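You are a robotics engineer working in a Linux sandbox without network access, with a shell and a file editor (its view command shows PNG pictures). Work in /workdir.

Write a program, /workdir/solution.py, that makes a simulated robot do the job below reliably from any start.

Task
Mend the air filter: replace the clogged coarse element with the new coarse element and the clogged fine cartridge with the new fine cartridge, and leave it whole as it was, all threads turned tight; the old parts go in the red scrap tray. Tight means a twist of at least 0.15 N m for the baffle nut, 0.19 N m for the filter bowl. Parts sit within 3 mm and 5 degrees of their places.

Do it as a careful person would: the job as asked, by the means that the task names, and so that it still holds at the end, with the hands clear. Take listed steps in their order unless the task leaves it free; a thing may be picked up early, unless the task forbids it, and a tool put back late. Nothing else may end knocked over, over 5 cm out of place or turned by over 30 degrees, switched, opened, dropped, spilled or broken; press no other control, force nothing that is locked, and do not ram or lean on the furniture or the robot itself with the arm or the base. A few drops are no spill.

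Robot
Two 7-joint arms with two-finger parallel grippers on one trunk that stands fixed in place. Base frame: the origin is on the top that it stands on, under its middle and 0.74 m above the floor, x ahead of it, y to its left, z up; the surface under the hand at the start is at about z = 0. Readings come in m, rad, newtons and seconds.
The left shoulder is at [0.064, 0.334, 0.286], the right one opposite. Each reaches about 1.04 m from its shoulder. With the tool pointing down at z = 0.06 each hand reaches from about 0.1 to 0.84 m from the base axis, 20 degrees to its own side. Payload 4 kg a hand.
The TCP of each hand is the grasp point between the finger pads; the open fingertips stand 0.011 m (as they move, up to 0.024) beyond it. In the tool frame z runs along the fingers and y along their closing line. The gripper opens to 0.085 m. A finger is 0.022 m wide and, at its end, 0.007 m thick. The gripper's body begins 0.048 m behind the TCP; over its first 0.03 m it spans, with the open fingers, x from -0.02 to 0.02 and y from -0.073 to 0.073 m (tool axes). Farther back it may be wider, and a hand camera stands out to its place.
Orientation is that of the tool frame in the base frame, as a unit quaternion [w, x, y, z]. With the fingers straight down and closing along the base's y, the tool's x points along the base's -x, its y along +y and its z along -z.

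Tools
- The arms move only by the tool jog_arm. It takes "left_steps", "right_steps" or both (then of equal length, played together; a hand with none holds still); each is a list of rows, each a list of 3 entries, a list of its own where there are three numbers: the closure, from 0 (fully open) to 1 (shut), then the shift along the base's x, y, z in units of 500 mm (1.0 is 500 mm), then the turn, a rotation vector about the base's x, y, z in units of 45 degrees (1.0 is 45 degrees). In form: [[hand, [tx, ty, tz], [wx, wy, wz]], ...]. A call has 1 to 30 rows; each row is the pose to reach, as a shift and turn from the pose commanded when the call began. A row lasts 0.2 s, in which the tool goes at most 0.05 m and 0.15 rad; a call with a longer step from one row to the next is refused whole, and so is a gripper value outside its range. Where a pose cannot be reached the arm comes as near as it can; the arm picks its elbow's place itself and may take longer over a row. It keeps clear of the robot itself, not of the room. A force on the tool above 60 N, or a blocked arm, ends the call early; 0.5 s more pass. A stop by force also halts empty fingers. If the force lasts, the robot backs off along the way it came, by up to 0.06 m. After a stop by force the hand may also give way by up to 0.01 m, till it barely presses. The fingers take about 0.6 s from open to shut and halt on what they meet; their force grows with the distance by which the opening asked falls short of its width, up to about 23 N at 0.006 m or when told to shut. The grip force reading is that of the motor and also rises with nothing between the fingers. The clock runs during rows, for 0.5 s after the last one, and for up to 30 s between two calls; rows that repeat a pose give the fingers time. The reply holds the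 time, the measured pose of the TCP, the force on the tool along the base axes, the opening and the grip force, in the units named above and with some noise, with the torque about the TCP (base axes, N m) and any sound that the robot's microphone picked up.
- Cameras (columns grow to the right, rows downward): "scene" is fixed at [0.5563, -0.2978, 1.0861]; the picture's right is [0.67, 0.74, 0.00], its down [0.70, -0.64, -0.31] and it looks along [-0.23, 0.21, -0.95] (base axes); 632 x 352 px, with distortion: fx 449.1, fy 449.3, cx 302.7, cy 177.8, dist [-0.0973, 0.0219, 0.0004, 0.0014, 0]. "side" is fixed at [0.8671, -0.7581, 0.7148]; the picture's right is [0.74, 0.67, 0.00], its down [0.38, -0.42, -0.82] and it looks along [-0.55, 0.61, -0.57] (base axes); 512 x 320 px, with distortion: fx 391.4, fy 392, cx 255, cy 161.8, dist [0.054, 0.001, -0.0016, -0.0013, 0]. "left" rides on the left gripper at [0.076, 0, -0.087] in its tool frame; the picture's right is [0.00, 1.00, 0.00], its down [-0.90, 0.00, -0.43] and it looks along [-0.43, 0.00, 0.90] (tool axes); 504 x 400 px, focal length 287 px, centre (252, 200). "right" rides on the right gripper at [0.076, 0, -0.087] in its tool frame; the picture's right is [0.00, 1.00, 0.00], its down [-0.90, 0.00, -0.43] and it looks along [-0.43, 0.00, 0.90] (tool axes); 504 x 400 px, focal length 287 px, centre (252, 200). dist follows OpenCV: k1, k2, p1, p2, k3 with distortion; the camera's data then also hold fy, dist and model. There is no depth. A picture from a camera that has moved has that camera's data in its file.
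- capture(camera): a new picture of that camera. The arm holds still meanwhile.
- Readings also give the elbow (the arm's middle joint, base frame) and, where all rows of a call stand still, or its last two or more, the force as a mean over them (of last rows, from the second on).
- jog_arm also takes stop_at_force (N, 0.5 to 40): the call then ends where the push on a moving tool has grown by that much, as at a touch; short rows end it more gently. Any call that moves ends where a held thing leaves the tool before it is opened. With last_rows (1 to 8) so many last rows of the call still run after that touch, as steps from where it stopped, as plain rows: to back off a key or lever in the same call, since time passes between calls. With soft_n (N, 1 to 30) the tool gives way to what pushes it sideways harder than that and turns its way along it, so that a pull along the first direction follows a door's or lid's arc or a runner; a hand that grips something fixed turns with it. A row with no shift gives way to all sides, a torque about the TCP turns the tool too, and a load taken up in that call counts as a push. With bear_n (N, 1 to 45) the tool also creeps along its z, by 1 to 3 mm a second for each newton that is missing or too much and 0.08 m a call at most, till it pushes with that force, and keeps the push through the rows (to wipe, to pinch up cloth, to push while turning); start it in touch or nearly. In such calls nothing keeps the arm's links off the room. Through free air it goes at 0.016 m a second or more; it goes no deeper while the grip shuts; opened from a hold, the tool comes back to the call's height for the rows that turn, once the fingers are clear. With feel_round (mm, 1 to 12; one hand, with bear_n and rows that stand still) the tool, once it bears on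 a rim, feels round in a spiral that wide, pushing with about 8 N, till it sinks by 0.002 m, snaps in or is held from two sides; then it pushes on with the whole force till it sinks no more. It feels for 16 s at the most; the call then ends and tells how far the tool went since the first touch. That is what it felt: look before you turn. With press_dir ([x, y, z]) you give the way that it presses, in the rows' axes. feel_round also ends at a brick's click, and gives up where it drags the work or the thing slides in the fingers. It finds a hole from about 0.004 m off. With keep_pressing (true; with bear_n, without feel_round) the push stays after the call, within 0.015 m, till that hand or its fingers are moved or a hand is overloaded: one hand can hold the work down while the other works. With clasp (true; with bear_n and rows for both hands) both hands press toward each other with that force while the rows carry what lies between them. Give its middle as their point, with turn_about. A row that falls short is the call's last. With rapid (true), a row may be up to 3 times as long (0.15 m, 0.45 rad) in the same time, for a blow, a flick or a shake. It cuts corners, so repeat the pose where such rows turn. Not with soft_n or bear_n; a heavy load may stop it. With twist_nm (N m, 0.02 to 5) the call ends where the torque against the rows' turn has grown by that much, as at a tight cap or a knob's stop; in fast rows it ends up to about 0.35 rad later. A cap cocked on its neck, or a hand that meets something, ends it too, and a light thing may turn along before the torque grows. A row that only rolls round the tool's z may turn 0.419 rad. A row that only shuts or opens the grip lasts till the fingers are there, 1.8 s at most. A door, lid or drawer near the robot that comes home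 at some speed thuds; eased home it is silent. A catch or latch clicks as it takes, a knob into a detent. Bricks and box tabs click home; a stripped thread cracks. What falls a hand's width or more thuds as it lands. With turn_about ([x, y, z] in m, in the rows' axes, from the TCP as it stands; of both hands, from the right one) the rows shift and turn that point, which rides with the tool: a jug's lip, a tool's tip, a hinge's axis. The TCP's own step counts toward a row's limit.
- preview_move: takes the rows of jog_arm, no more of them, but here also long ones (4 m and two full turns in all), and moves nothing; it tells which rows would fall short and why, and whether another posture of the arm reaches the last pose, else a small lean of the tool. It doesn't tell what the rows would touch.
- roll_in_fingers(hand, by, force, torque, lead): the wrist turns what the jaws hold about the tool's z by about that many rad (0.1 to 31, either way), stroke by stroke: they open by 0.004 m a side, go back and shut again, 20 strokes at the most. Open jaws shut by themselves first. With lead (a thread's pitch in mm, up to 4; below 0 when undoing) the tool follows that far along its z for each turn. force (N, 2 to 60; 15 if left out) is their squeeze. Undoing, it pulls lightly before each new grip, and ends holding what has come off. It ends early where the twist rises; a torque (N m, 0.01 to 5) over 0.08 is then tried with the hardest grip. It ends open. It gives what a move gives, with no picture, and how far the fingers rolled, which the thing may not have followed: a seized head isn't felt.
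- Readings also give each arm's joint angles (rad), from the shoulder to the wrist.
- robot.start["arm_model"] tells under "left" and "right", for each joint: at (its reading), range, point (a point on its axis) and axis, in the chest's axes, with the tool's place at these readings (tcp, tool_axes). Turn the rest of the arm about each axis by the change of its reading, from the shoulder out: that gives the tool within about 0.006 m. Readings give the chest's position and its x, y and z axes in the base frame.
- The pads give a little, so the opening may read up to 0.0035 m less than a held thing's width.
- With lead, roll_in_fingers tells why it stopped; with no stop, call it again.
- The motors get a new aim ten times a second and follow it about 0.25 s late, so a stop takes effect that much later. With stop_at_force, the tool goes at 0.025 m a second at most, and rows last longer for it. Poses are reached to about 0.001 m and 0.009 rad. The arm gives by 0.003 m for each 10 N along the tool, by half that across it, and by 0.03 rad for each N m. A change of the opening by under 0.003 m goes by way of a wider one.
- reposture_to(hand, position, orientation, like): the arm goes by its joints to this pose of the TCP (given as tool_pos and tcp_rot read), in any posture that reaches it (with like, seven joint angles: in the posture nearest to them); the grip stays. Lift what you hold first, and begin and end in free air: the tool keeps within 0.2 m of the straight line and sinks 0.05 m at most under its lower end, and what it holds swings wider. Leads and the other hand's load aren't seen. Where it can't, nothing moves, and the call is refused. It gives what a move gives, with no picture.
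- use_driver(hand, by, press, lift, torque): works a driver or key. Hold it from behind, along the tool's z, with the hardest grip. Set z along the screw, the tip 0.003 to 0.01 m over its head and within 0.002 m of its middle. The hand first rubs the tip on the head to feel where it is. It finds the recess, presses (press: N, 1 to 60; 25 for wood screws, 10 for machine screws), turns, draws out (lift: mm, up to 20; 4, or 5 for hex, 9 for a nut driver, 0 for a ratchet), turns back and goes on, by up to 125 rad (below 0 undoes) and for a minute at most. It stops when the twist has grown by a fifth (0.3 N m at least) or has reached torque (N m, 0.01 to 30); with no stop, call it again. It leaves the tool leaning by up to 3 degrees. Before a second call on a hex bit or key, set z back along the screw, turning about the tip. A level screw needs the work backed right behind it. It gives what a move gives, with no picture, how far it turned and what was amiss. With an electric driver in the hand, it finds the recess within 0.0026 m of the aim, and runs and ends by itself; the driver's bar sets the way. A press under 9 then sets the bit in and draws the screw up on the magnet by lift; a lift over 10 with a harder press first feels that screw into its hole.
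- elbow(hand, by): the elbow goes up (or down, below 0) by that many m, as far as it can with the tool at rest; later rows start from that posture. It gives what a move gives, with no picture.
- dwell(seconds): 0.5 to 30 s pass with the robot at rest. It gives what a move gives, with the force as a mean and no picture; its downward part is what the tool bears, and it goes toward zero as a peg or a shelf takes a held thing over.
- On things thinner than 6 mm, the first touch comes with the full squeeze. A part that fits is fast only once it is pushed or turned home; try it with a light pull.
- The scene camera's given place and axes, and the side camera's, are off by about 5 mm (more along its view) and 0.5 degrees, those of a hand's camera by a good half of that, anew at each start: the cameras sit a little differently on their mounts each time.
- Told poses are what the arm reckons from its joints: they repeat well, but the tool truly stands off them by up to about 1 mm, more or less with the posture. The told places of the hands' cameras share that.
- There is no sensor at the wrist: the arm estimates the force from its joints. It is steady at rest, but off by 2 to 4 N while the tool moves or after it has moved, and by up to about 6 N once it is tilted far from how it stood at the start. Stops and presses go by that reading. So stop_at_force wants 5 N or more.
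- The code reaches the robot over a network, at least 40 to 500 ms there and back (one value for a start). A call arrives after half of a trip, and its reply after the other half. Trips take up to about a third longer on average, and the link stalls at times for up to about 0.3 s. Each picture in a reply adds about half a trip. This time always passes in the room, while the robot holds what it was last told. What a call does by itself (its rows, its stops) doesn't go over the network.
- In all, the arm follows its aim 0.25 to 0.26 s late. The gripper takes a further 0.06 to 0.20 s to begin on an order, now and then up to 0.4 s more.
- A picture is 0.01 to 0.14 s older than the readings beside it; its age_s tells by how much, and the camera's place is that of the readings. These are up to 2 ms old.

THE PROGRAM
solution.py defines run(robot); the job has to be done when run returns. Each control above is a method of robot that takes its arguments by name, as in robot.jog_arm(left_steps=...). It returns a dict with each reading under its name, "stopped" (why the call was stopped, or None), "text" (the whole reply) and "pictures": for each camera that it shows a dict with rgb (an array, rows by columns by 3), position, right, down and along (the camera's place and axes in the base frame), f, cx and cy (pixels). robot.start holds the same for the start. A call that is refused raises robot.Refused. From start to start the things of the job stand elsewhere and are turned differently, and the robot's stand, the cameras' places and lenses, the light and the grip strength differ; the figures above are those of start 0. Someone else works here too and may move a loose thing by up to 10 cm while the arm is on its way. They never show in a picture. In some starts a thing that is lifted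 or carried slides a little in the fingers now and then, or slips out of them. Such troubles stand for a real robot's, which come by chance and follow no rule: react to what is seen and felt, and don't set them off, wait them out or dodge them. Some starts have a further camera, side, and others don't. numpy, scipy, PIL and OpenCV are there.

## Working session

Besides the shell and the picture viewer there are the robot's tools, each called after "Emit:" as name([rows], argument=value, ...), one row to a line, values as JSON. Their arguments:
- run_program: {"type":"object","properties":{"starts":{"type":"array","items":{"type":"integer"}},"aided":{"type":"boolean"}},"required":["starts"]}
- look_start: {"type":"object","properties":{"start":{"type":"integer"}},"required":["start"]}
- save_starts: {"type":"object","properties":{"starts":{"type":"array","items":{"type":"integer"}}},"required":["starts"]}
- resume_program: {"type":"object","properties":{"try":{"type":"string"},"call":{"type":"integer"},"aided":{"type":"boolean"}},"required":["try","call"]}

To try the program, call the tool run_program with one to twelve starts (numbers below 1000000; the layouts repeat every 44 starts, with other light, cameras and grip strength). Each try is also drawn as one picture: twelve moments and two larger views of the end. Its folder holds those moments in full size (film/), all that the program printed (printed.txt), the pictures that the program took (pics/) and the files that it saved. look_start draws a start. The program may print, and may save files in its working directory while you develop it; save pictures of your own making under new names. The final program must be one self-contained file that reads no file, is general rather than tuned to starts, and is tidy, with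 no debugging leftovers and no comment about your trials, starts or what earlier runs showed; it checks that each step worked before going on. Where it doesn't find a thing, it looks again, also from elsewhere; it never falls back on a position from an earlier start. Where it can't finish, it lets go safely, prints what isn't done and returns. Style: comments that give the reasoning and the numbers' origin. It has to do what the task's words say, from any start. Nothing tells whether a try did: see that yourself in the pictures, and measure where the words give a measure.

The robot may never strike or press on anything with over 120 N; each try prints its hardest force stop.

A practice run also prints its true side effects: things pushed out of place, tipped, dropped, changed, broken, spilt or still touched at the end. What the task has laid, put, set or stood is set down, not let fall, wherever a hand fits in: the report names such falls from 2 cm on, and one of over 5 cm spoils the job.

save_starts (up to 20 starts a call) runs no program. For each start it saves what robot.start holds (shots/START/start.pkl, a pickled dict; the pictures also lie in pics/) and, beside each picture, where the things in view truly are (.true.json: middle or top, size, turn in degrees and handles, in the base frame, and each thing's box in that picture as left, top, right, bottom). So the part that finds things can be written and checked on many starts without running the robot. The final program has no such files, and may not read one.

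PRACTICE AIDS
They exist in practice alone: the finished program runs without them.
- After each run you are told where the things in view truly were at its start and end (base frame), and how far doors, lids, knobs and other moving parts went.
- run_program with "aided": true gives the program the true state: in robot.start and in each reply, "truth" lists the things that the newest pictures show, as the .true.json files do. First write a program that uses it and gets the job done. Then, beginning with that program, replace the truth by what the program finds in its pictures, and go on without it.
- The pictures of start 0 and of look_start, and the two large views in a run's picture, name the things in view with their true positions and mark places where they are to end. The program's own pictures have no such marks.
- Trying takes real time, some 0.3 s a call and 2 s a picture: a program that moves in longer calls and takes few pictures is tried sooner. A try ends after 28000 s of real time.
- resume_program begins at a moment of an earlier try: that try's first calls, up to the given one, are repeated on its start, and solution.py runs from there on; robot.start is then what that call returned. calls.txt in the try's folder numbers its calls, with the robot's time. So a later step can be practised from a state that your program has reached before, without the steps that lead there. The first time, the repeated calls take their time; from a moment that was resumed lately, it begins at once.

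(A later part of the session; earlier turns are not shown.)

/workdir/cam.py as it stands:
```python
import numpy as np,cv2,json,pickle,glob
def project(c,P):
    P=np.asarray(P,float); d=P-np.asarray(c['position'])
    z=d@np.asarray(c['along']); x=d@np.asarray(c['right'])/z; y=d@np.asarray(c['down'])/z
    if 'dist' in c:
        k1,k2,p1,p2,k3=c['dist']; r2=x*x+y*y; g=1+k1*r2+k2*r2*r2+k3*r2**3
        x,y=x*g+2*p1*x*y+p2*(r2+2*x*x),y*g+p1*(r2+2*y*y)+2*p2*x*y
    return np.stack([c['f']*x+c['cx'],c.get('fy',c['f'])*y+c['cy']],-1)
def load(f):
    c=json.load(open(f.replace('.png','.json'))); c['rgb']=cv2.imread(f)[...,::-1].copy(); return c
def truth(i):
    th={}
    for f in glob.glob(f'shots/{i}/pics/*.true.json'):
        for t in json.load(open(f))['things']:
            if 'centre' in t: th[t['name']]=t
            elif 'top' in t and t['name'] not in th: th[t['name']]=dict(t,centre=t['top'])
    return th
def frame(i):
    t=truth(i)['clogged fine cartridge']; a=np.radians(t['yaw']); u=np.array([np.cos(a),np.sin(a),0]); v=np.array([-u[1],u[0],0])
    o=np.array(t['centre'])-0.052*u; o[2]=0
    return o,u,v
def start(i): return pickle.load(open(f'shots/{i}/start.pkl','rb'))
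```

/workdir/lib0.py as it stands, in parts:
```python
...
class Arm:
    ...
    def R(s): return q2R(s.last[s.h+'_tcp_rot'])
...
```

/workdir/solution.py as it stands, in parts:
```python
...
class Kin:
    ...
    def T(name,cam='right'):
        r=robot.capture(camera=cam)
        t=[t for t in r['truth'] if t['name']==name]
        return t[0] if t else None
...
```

View /workdir/v/a.png

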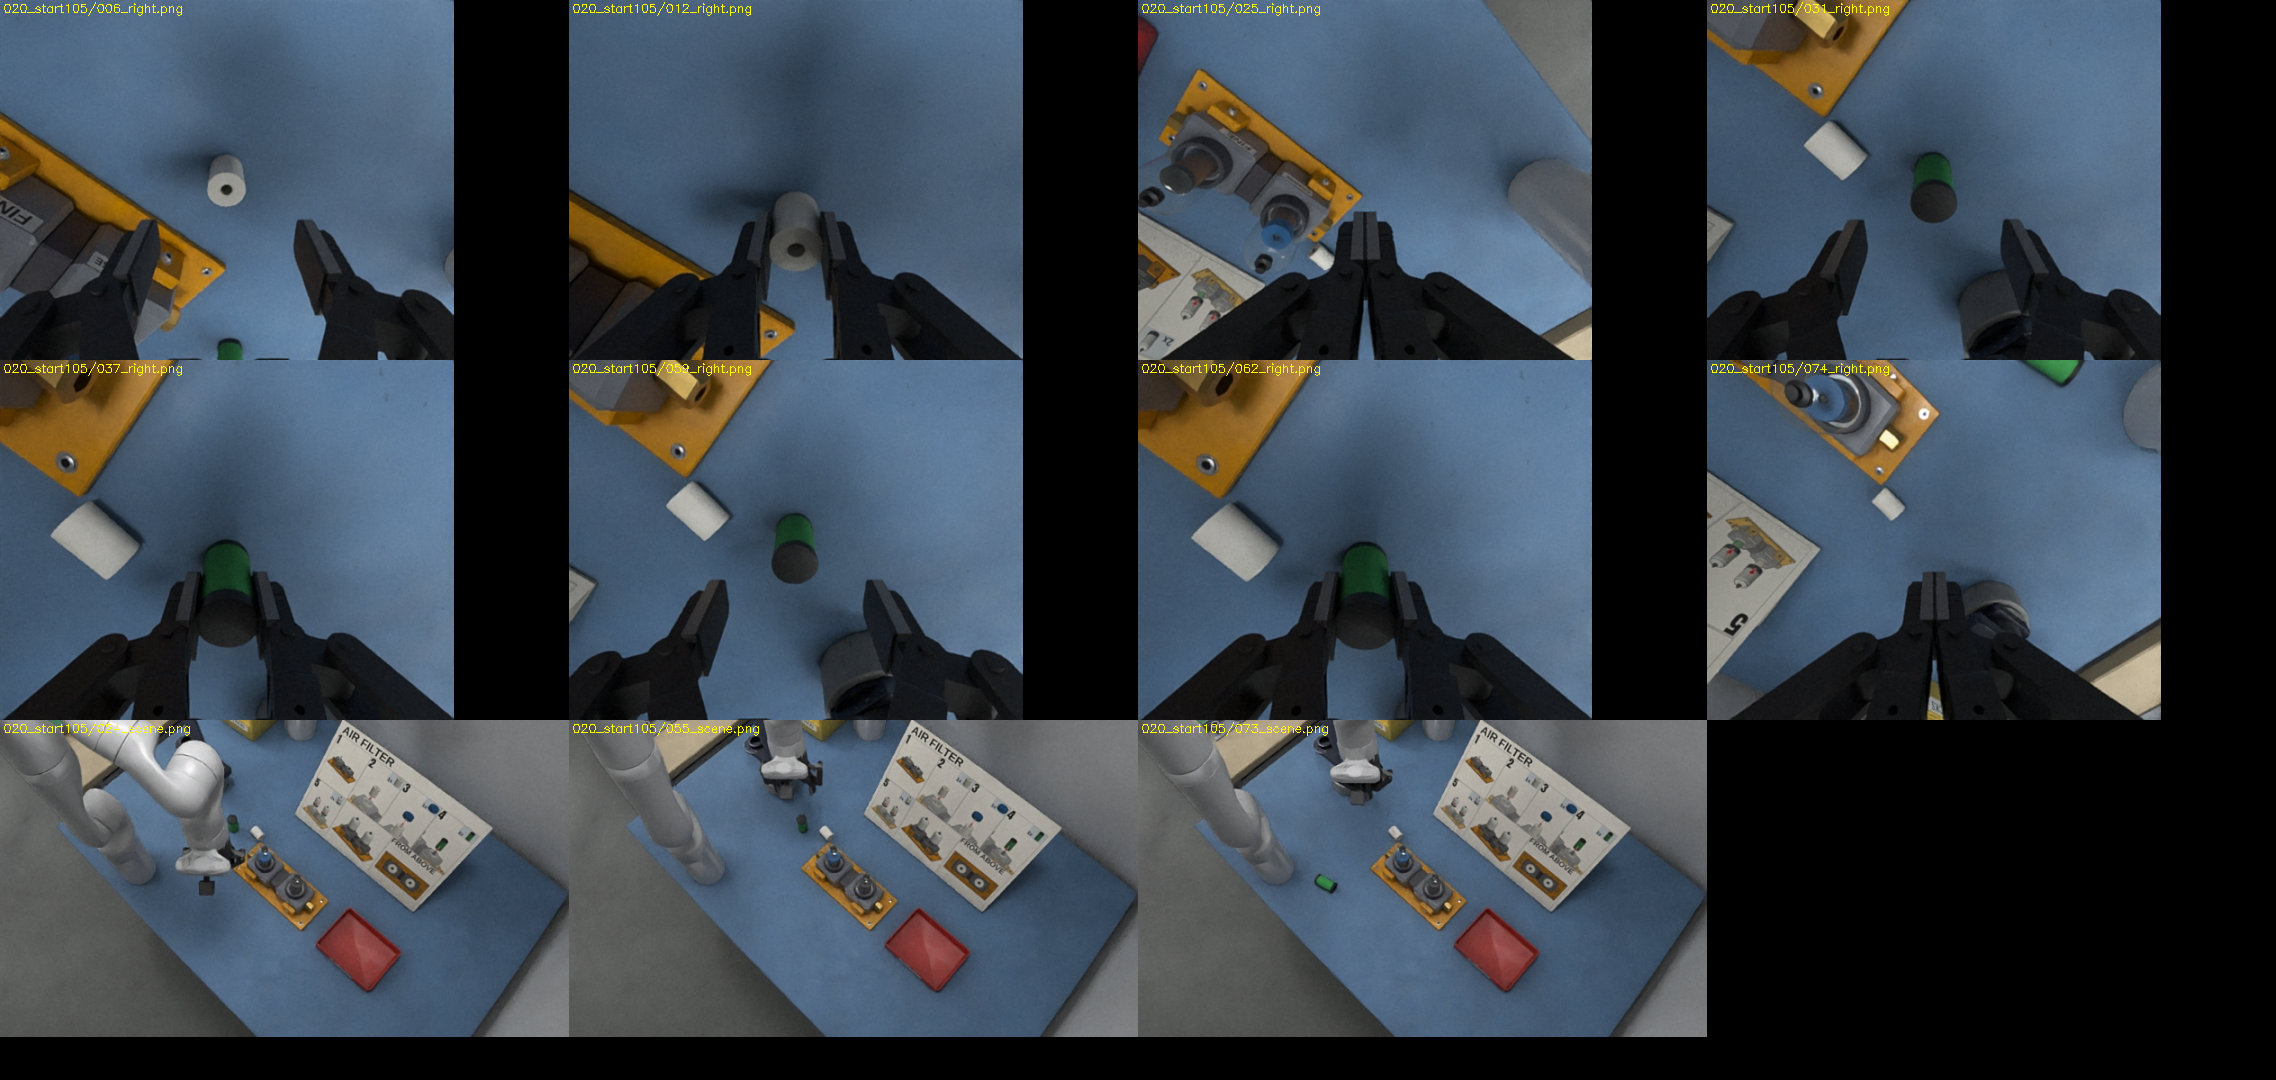

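View /workdir/v/b.png

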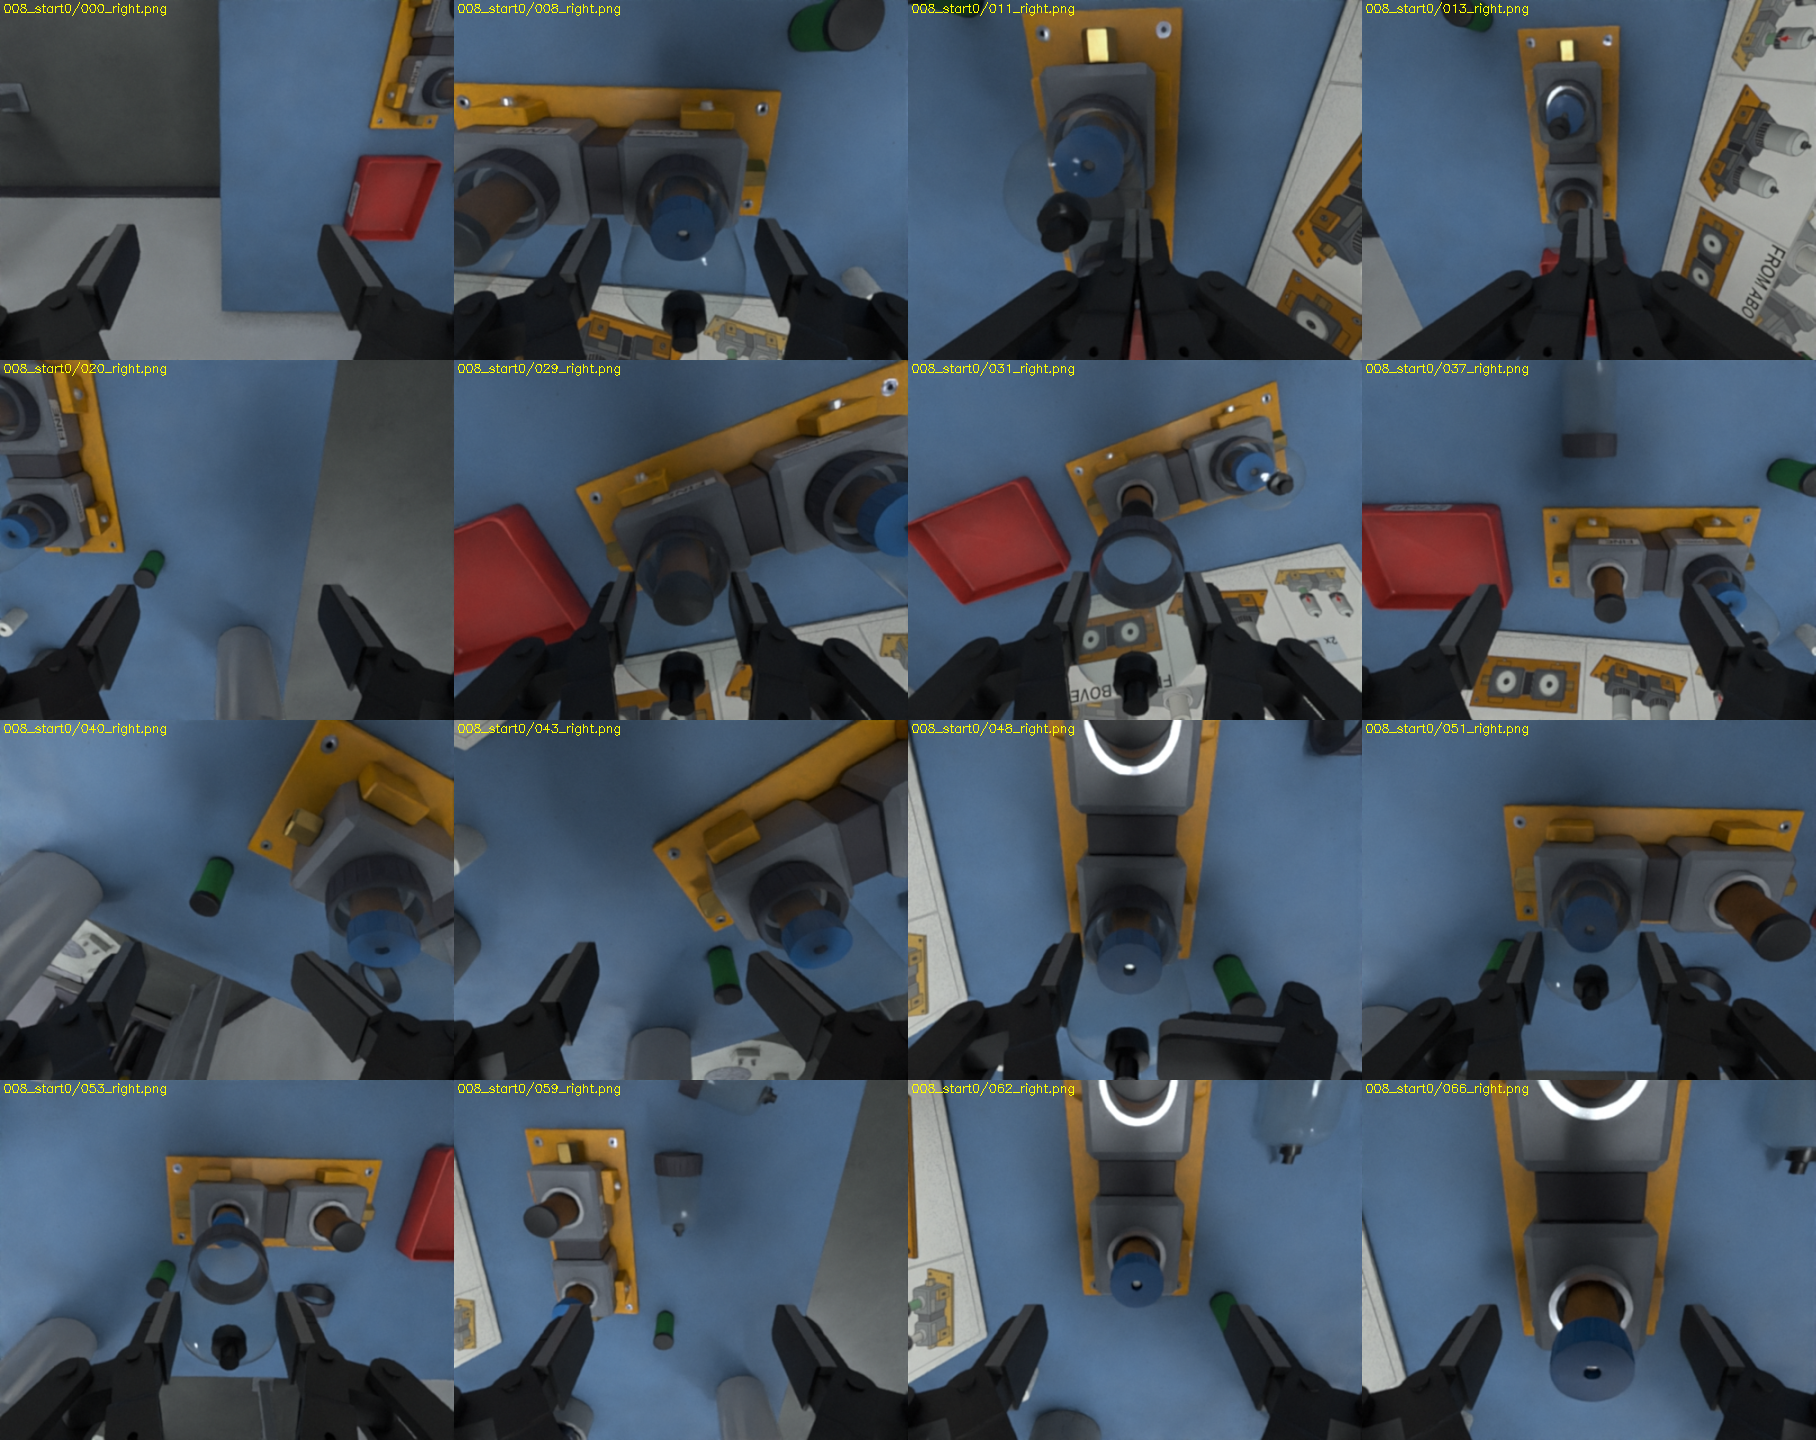

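```bash
cd /workdir && cat > stat.py <<'EOF'
from cam import *
def samp(c,P,r=1):
    q=project(c,P); h,w=c['rgb'].shape[:2]
    x,y=int(round(q[0])),int(round(q[1]))
    if not(r<=x<w-r and r<=y<h-r): return np.full(3,np.nan)
    return np.median(c['rgb'][y-r:y+r+1,x-r:x+r+1].reshape(-1,3),0)
def lc(x):
    x=np.asarray(x,float)+4; return np.stack([np.log(x[...,0]/x[...,1]),np.log(x[...,2]/x[...,1]),np.log(x[...,1])],-1)
np.set_printoptions(precision=2,suppress=True,linewidth=200)
for cam in ('scene','side','left','right'):
  B=[];O=[];Rr=[];Yl=[];Pp=[]
  for i in range(48):
    s=start(i); c=s['pictures'].get(cam)
    if c is None: continue
    L=lc(cv2.GaussianBlur(c['rgb'].astype(np.float32),(0,0),1.0)); d=L[...,1]-L[...,0]
    m=(d>0.3)&(L[...,1]>0.08)&(L[...,2]>3.6)
    if m.sum()<500: continue
    b=np.median(L[m],0); B.append(b)
    m=(L[...,0]>0.15)&(L[...,0]<0.6)&(L[...,1]<-0.8)
    if m.sum()>100: O.append(np.median(L[m],0)-b)
    m=(L[...,0]>0.6)&(L[...,1]>-0.4)
    if m.sum()>100: Rr.append(np.median(L[m],0)-b)
  for n,X in (('bench',B),('orange',O),('red',Rr)):
    X=np.array(X); print(cam,n,len(X),np.percentile(X,[0,10,50,90,100],axis=0).T.round(2).tolist())
print({k:(v.shape if hasattr(v,'shape') else v) for k,v in start(0)['pictures']['scene'].items()})
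print(start(0).keys()); print(start(0)['arm_model']['right'])
EOF
python stat.py
```

```text
scene bench 48 [[-0.3, -0.29, -0.26, -0.23, -0.19], [0.17, 0.19, 0.23, 0.28, 0.29], [4.25, 4.42, 4.59, 4.75, 4.83]]
scene orange 48 [[0.41, 0.43, 0.49, 0.61, 0.63], [-1.29, -1.22, -1.15, -1.07, -1.04], [-0.34, -0.2, 0.04, 0.29, 0.42]]
scene red 47 [[0.96, 1.0, 1.06, 1.13, 1.18], [-0.29, -0.27, -0.26, -0.25, -0.23], [-0.84, -0.74, -0.57, -0.45, -0.38]]
side bench 48 [[-0.39, -0.3, -0.26, -0.23, -0.2], [0.15, 0.18, 0.23, 0.28, 0.33], [4.37, 4.44, 4.56, 4.73, 4.92]]
side orange 48 [[0.46, 0.47, 0.52, 0.64, 0.65], [-1.5, -1.41, -1.27, -1.17, -1.08], [-0.22, -0.05, 0.05, 0.22, 0.29]]
side red 48 [[1.01, 1.13, 1.24, 1.27, 1.3], [-0.31, -0.3, -0.29, -0.27, -0.26], [-1.03, -0.86, -0.72, -0.58, -0.41]]
left bench 48 [[-0.37, -0.3, -0.25, -0.21, -0.14], [0.16, 0.18, 0.23, 0.27, 0.31], [4.38, 4.49, 4.63, 4.73, 4.81]]
left orange 47 [[0.48, 0.49, 0.52, 0.64, 0.65], [-1.41, -1.32, -1.23, -1.13, -1.1], [-0.39, -0.26, -0.09, 0.02, 0.07]]
left red 29 [[1.15, 1.19, 1.21, 1.24, 1.27], [-0.3, -0.3, -0.29, -0.27, -0.14], [-1.18, -0.89, -0.68, -0.61, -0.13]]
right bench 48 [[-0.33, -0.3, -0.26, -0.22, -0.2], [0.12, 0.19, 0.23, 0.27, 0.3], [4.23, 4.38, 4.59, 4.8, 4.92]]
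right orange 47 [[0.6, 0.61, 0.63, 0.66, 0.67], [-1.46, -1.25, -1.19, -1.14, -1.1], [-0.33, -0.21, -0.02, 0.11, 0.43]]
right red 41 [[0.98, 1.05, 1.21, 1.24, 1.25], [-0.3, -0.3, -0.28, -0.26, -0.18], [-0.87, -0.81, -0.7, -0.41, -0.27]]
{'position': (3,), 'right': (3,), 'down': (3,), 'along': (3,), 'f': 449.1, 'cx': 302.7, 'cy': 177.8, 'fy': 449.3, 'dist': (5,), 'model': 'radial', 'age_s': 0.108, 'rgb': (352, 632, 3)}
dict_keys(['stopped', 'text', 't', 'left_tool_pos', 'left_tcp_rot', 'left_contact_force', 'left_wrist_torque', 'left_opening', 'left_gripper_force', 'left_joint angles', 'left_elbow', 'right_tool_pos', 'right_tcp_rot', 'right_contact_force', 'right_wrist_torque', 'right_opening', 'right_gripper_force', 'right_joint angles', 'right_elbow', 'chest position', 'chest axes', 'pictures', 'arm_model'])
{'at': [0.61697, 0.34086, 1.14651, 1.44897, -0.30892, 1.54915, -2.62934], 'range': [[-3.05433, 3.05433], [-2.19911, 2.19911], [-3.05433, 3.05433], [0.03491, 2.53073], [-3.05433, 3.05433], [-2.04204, 2.04204], [-3.05433, 3.05433]], 'point': [[0.06, -0.33, -0.1283], [0.0631, -0.3344, 0.0], [0.1242, -0.2989, 0.1983], [0.1845, -0.2529, 0.3947], [0.3689, -0.35, 0.3881], [0.4612, -0.4019, 0.3858], [0.4611, -0.4019, 0.2183]], 'axis': [[0.0, 0.0, 1.0], [-0.5786, 0.8156, 0.0], [-0.2726, -0.1934, -0.9425], [0.4624, 0.8327, -0.3046], [-0.8706, 0.4915, 0.022], [0.4916, 0.8708, -0.0007], [0.0007, 0.0005, 1.0]], 'slides': [False, False, False, False, False, False, False], 'tcp': [0.4611, -0.4019, 0.0763], 'tool_axes': [[-1.0, 0.0017, 0.0007], [0.0017, 1.0, -0.0005], [-0.0007, -0.0005, -1.0]]}
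```

```bash
cd /workdir && cat > ov.py <<'EOF'
from cam import *
import itertools
def box(im,c,o,lo,hi,col,S,R=np.eye(3)):
    V=np.array(list(itertools.product(*zip(lo,hi))))
    q=(project(c,V@R.T+o)+0.5)*S-0.5
    for i in range(8):
        for j in range(i):
            if bin(i^j).count('1')==1: cv2.line(im,tuple(q[i].round().astype(int)),tuple(q[j].round().astype(int)),col,1,cv2.LINE_AA)
if __name__=='__main__':
  out=[]
  for f in ('037','053','059','040'):
    c=load(f'runs/008_start0/pics/{f}_right.png'); S=2
    im=cv2.resize(c['rgb'][...,::-1],None,fx=S,fy=S,interpolation=cv2.INTER_CUBIC); im=(255*(im/255.)**0.7).astype(np.uint8)
    o=np.array([.37,-.1,0])
    box(im,c,o,(-.1275,-.055,0),(.1275,.055,.005),(0,255,0),S)
    box(im,c,o,(-.09,-.038,0.005),(.09,.038,.062),(0,0,255),S)
    box(im,c,np.array([.63,-.095,0]),(-.085,-.065,0),(.085,.065,.035),(255,255,0),S)
    out.append(im)
  cv2.imwrite('v/a.png',np.vstack([np.hstack(out[:2]),np.hstack(out[2:])]))
EOF
python ov.py
```

```text
(no output)
```

View /workdir/v/a.png

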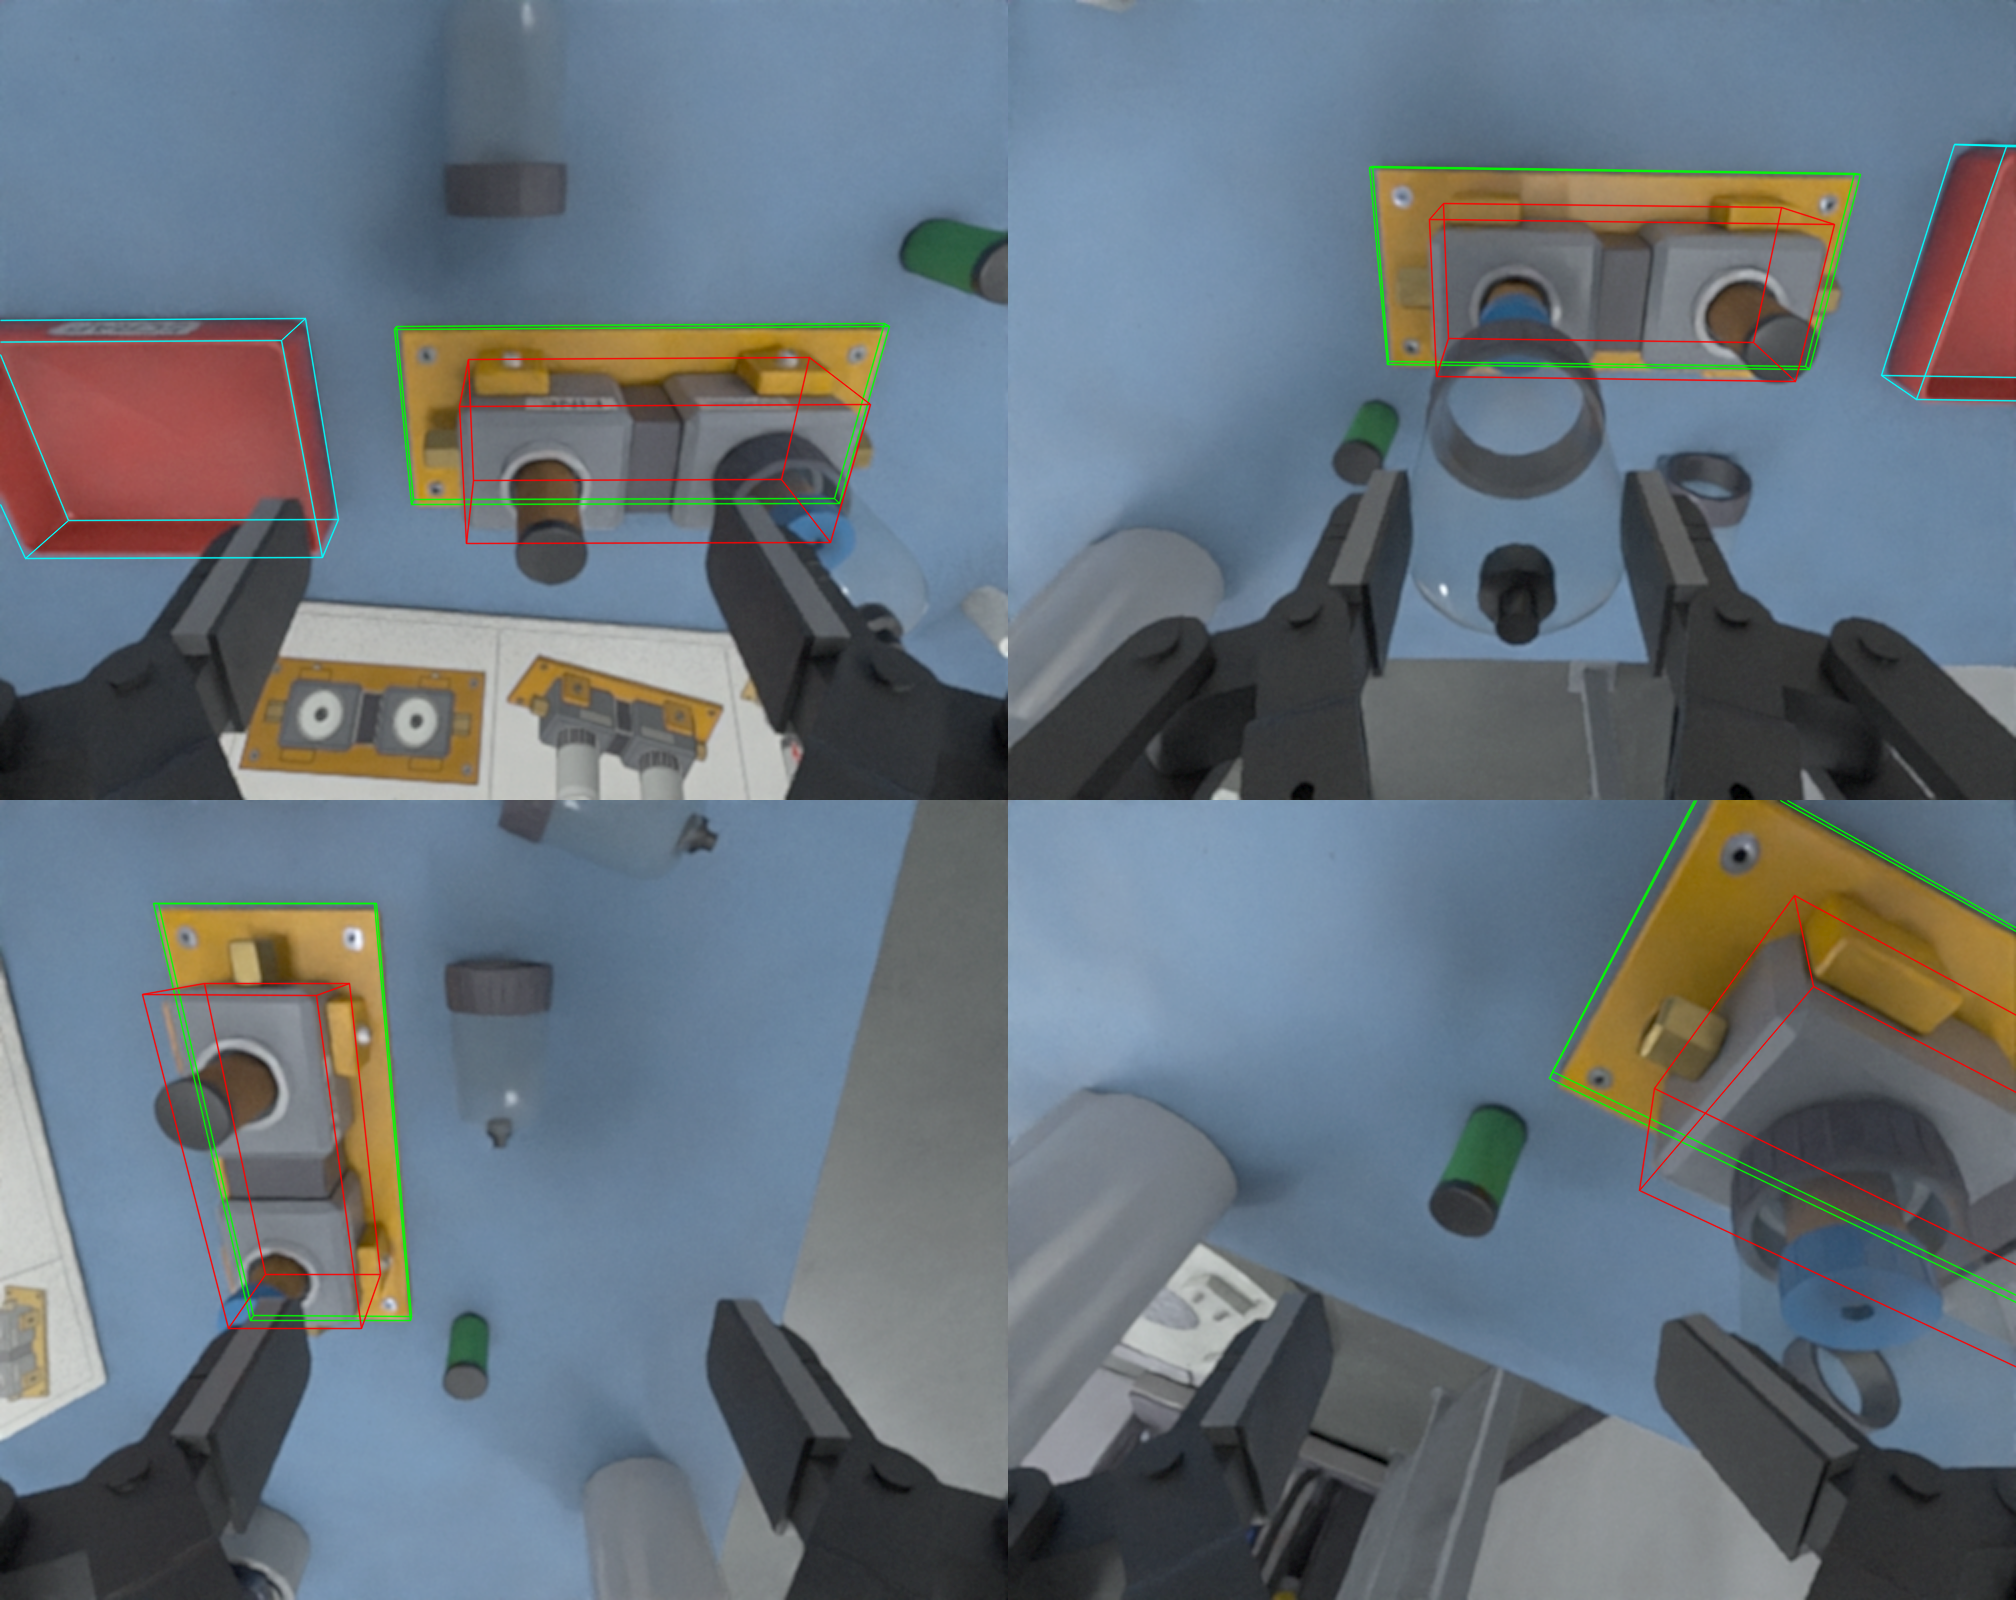

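```bash
cd /workdir && cat > ov2.py <<'EOF'
from cam import *
from ov import box
out=[]
for i,cn in ((4,'scene'),(4,'side'),(9,'scene'),(9,'side'),(21,'scene'),(21,'side'),(18,'scene'),(18,'side')):
    c=start(i)['pictures'][cn]; S=1.5
    im=cv2.resize(c['rgb'][...,::-1],None,fx=S,fy=S,interpolation=cv2.INTER_CUBIC)
    t=truth(i)['filter leaflet']; a=np.radians(t['yaw']); R=np.array([[np.cos(a),-np.sin(a),0],[np.sin(a),np.cos(a),0],[0,0,1]])
    o=np.array([*t['centre'][:2],0])
    box(im,c,o,(-.21,-.0965,0),(.21,.0965,.265),(0,255,0),S,R)
    Q=np.array([[-.21,-.0965,0],[.21,-.0965,0],[.21,.04,.265],[-.21,.04,.265]])@R.T+o
    cv2.polylines(im,[(project(c,Q)*S).round().astype(np.int32)],True,(0,0,255),1)
    M=np.zeros((528,948,3),np.uint8); M[:im.shape[0],:im.shape[1]]=im; out.append(M)
cv2.imwrite('v/a.png',np.vstack([np.hstack(out[k:k+2])[:,:948+768] for k in (0,2,4)]))
EOF
python ov2.py
```

```text
(no output)
```

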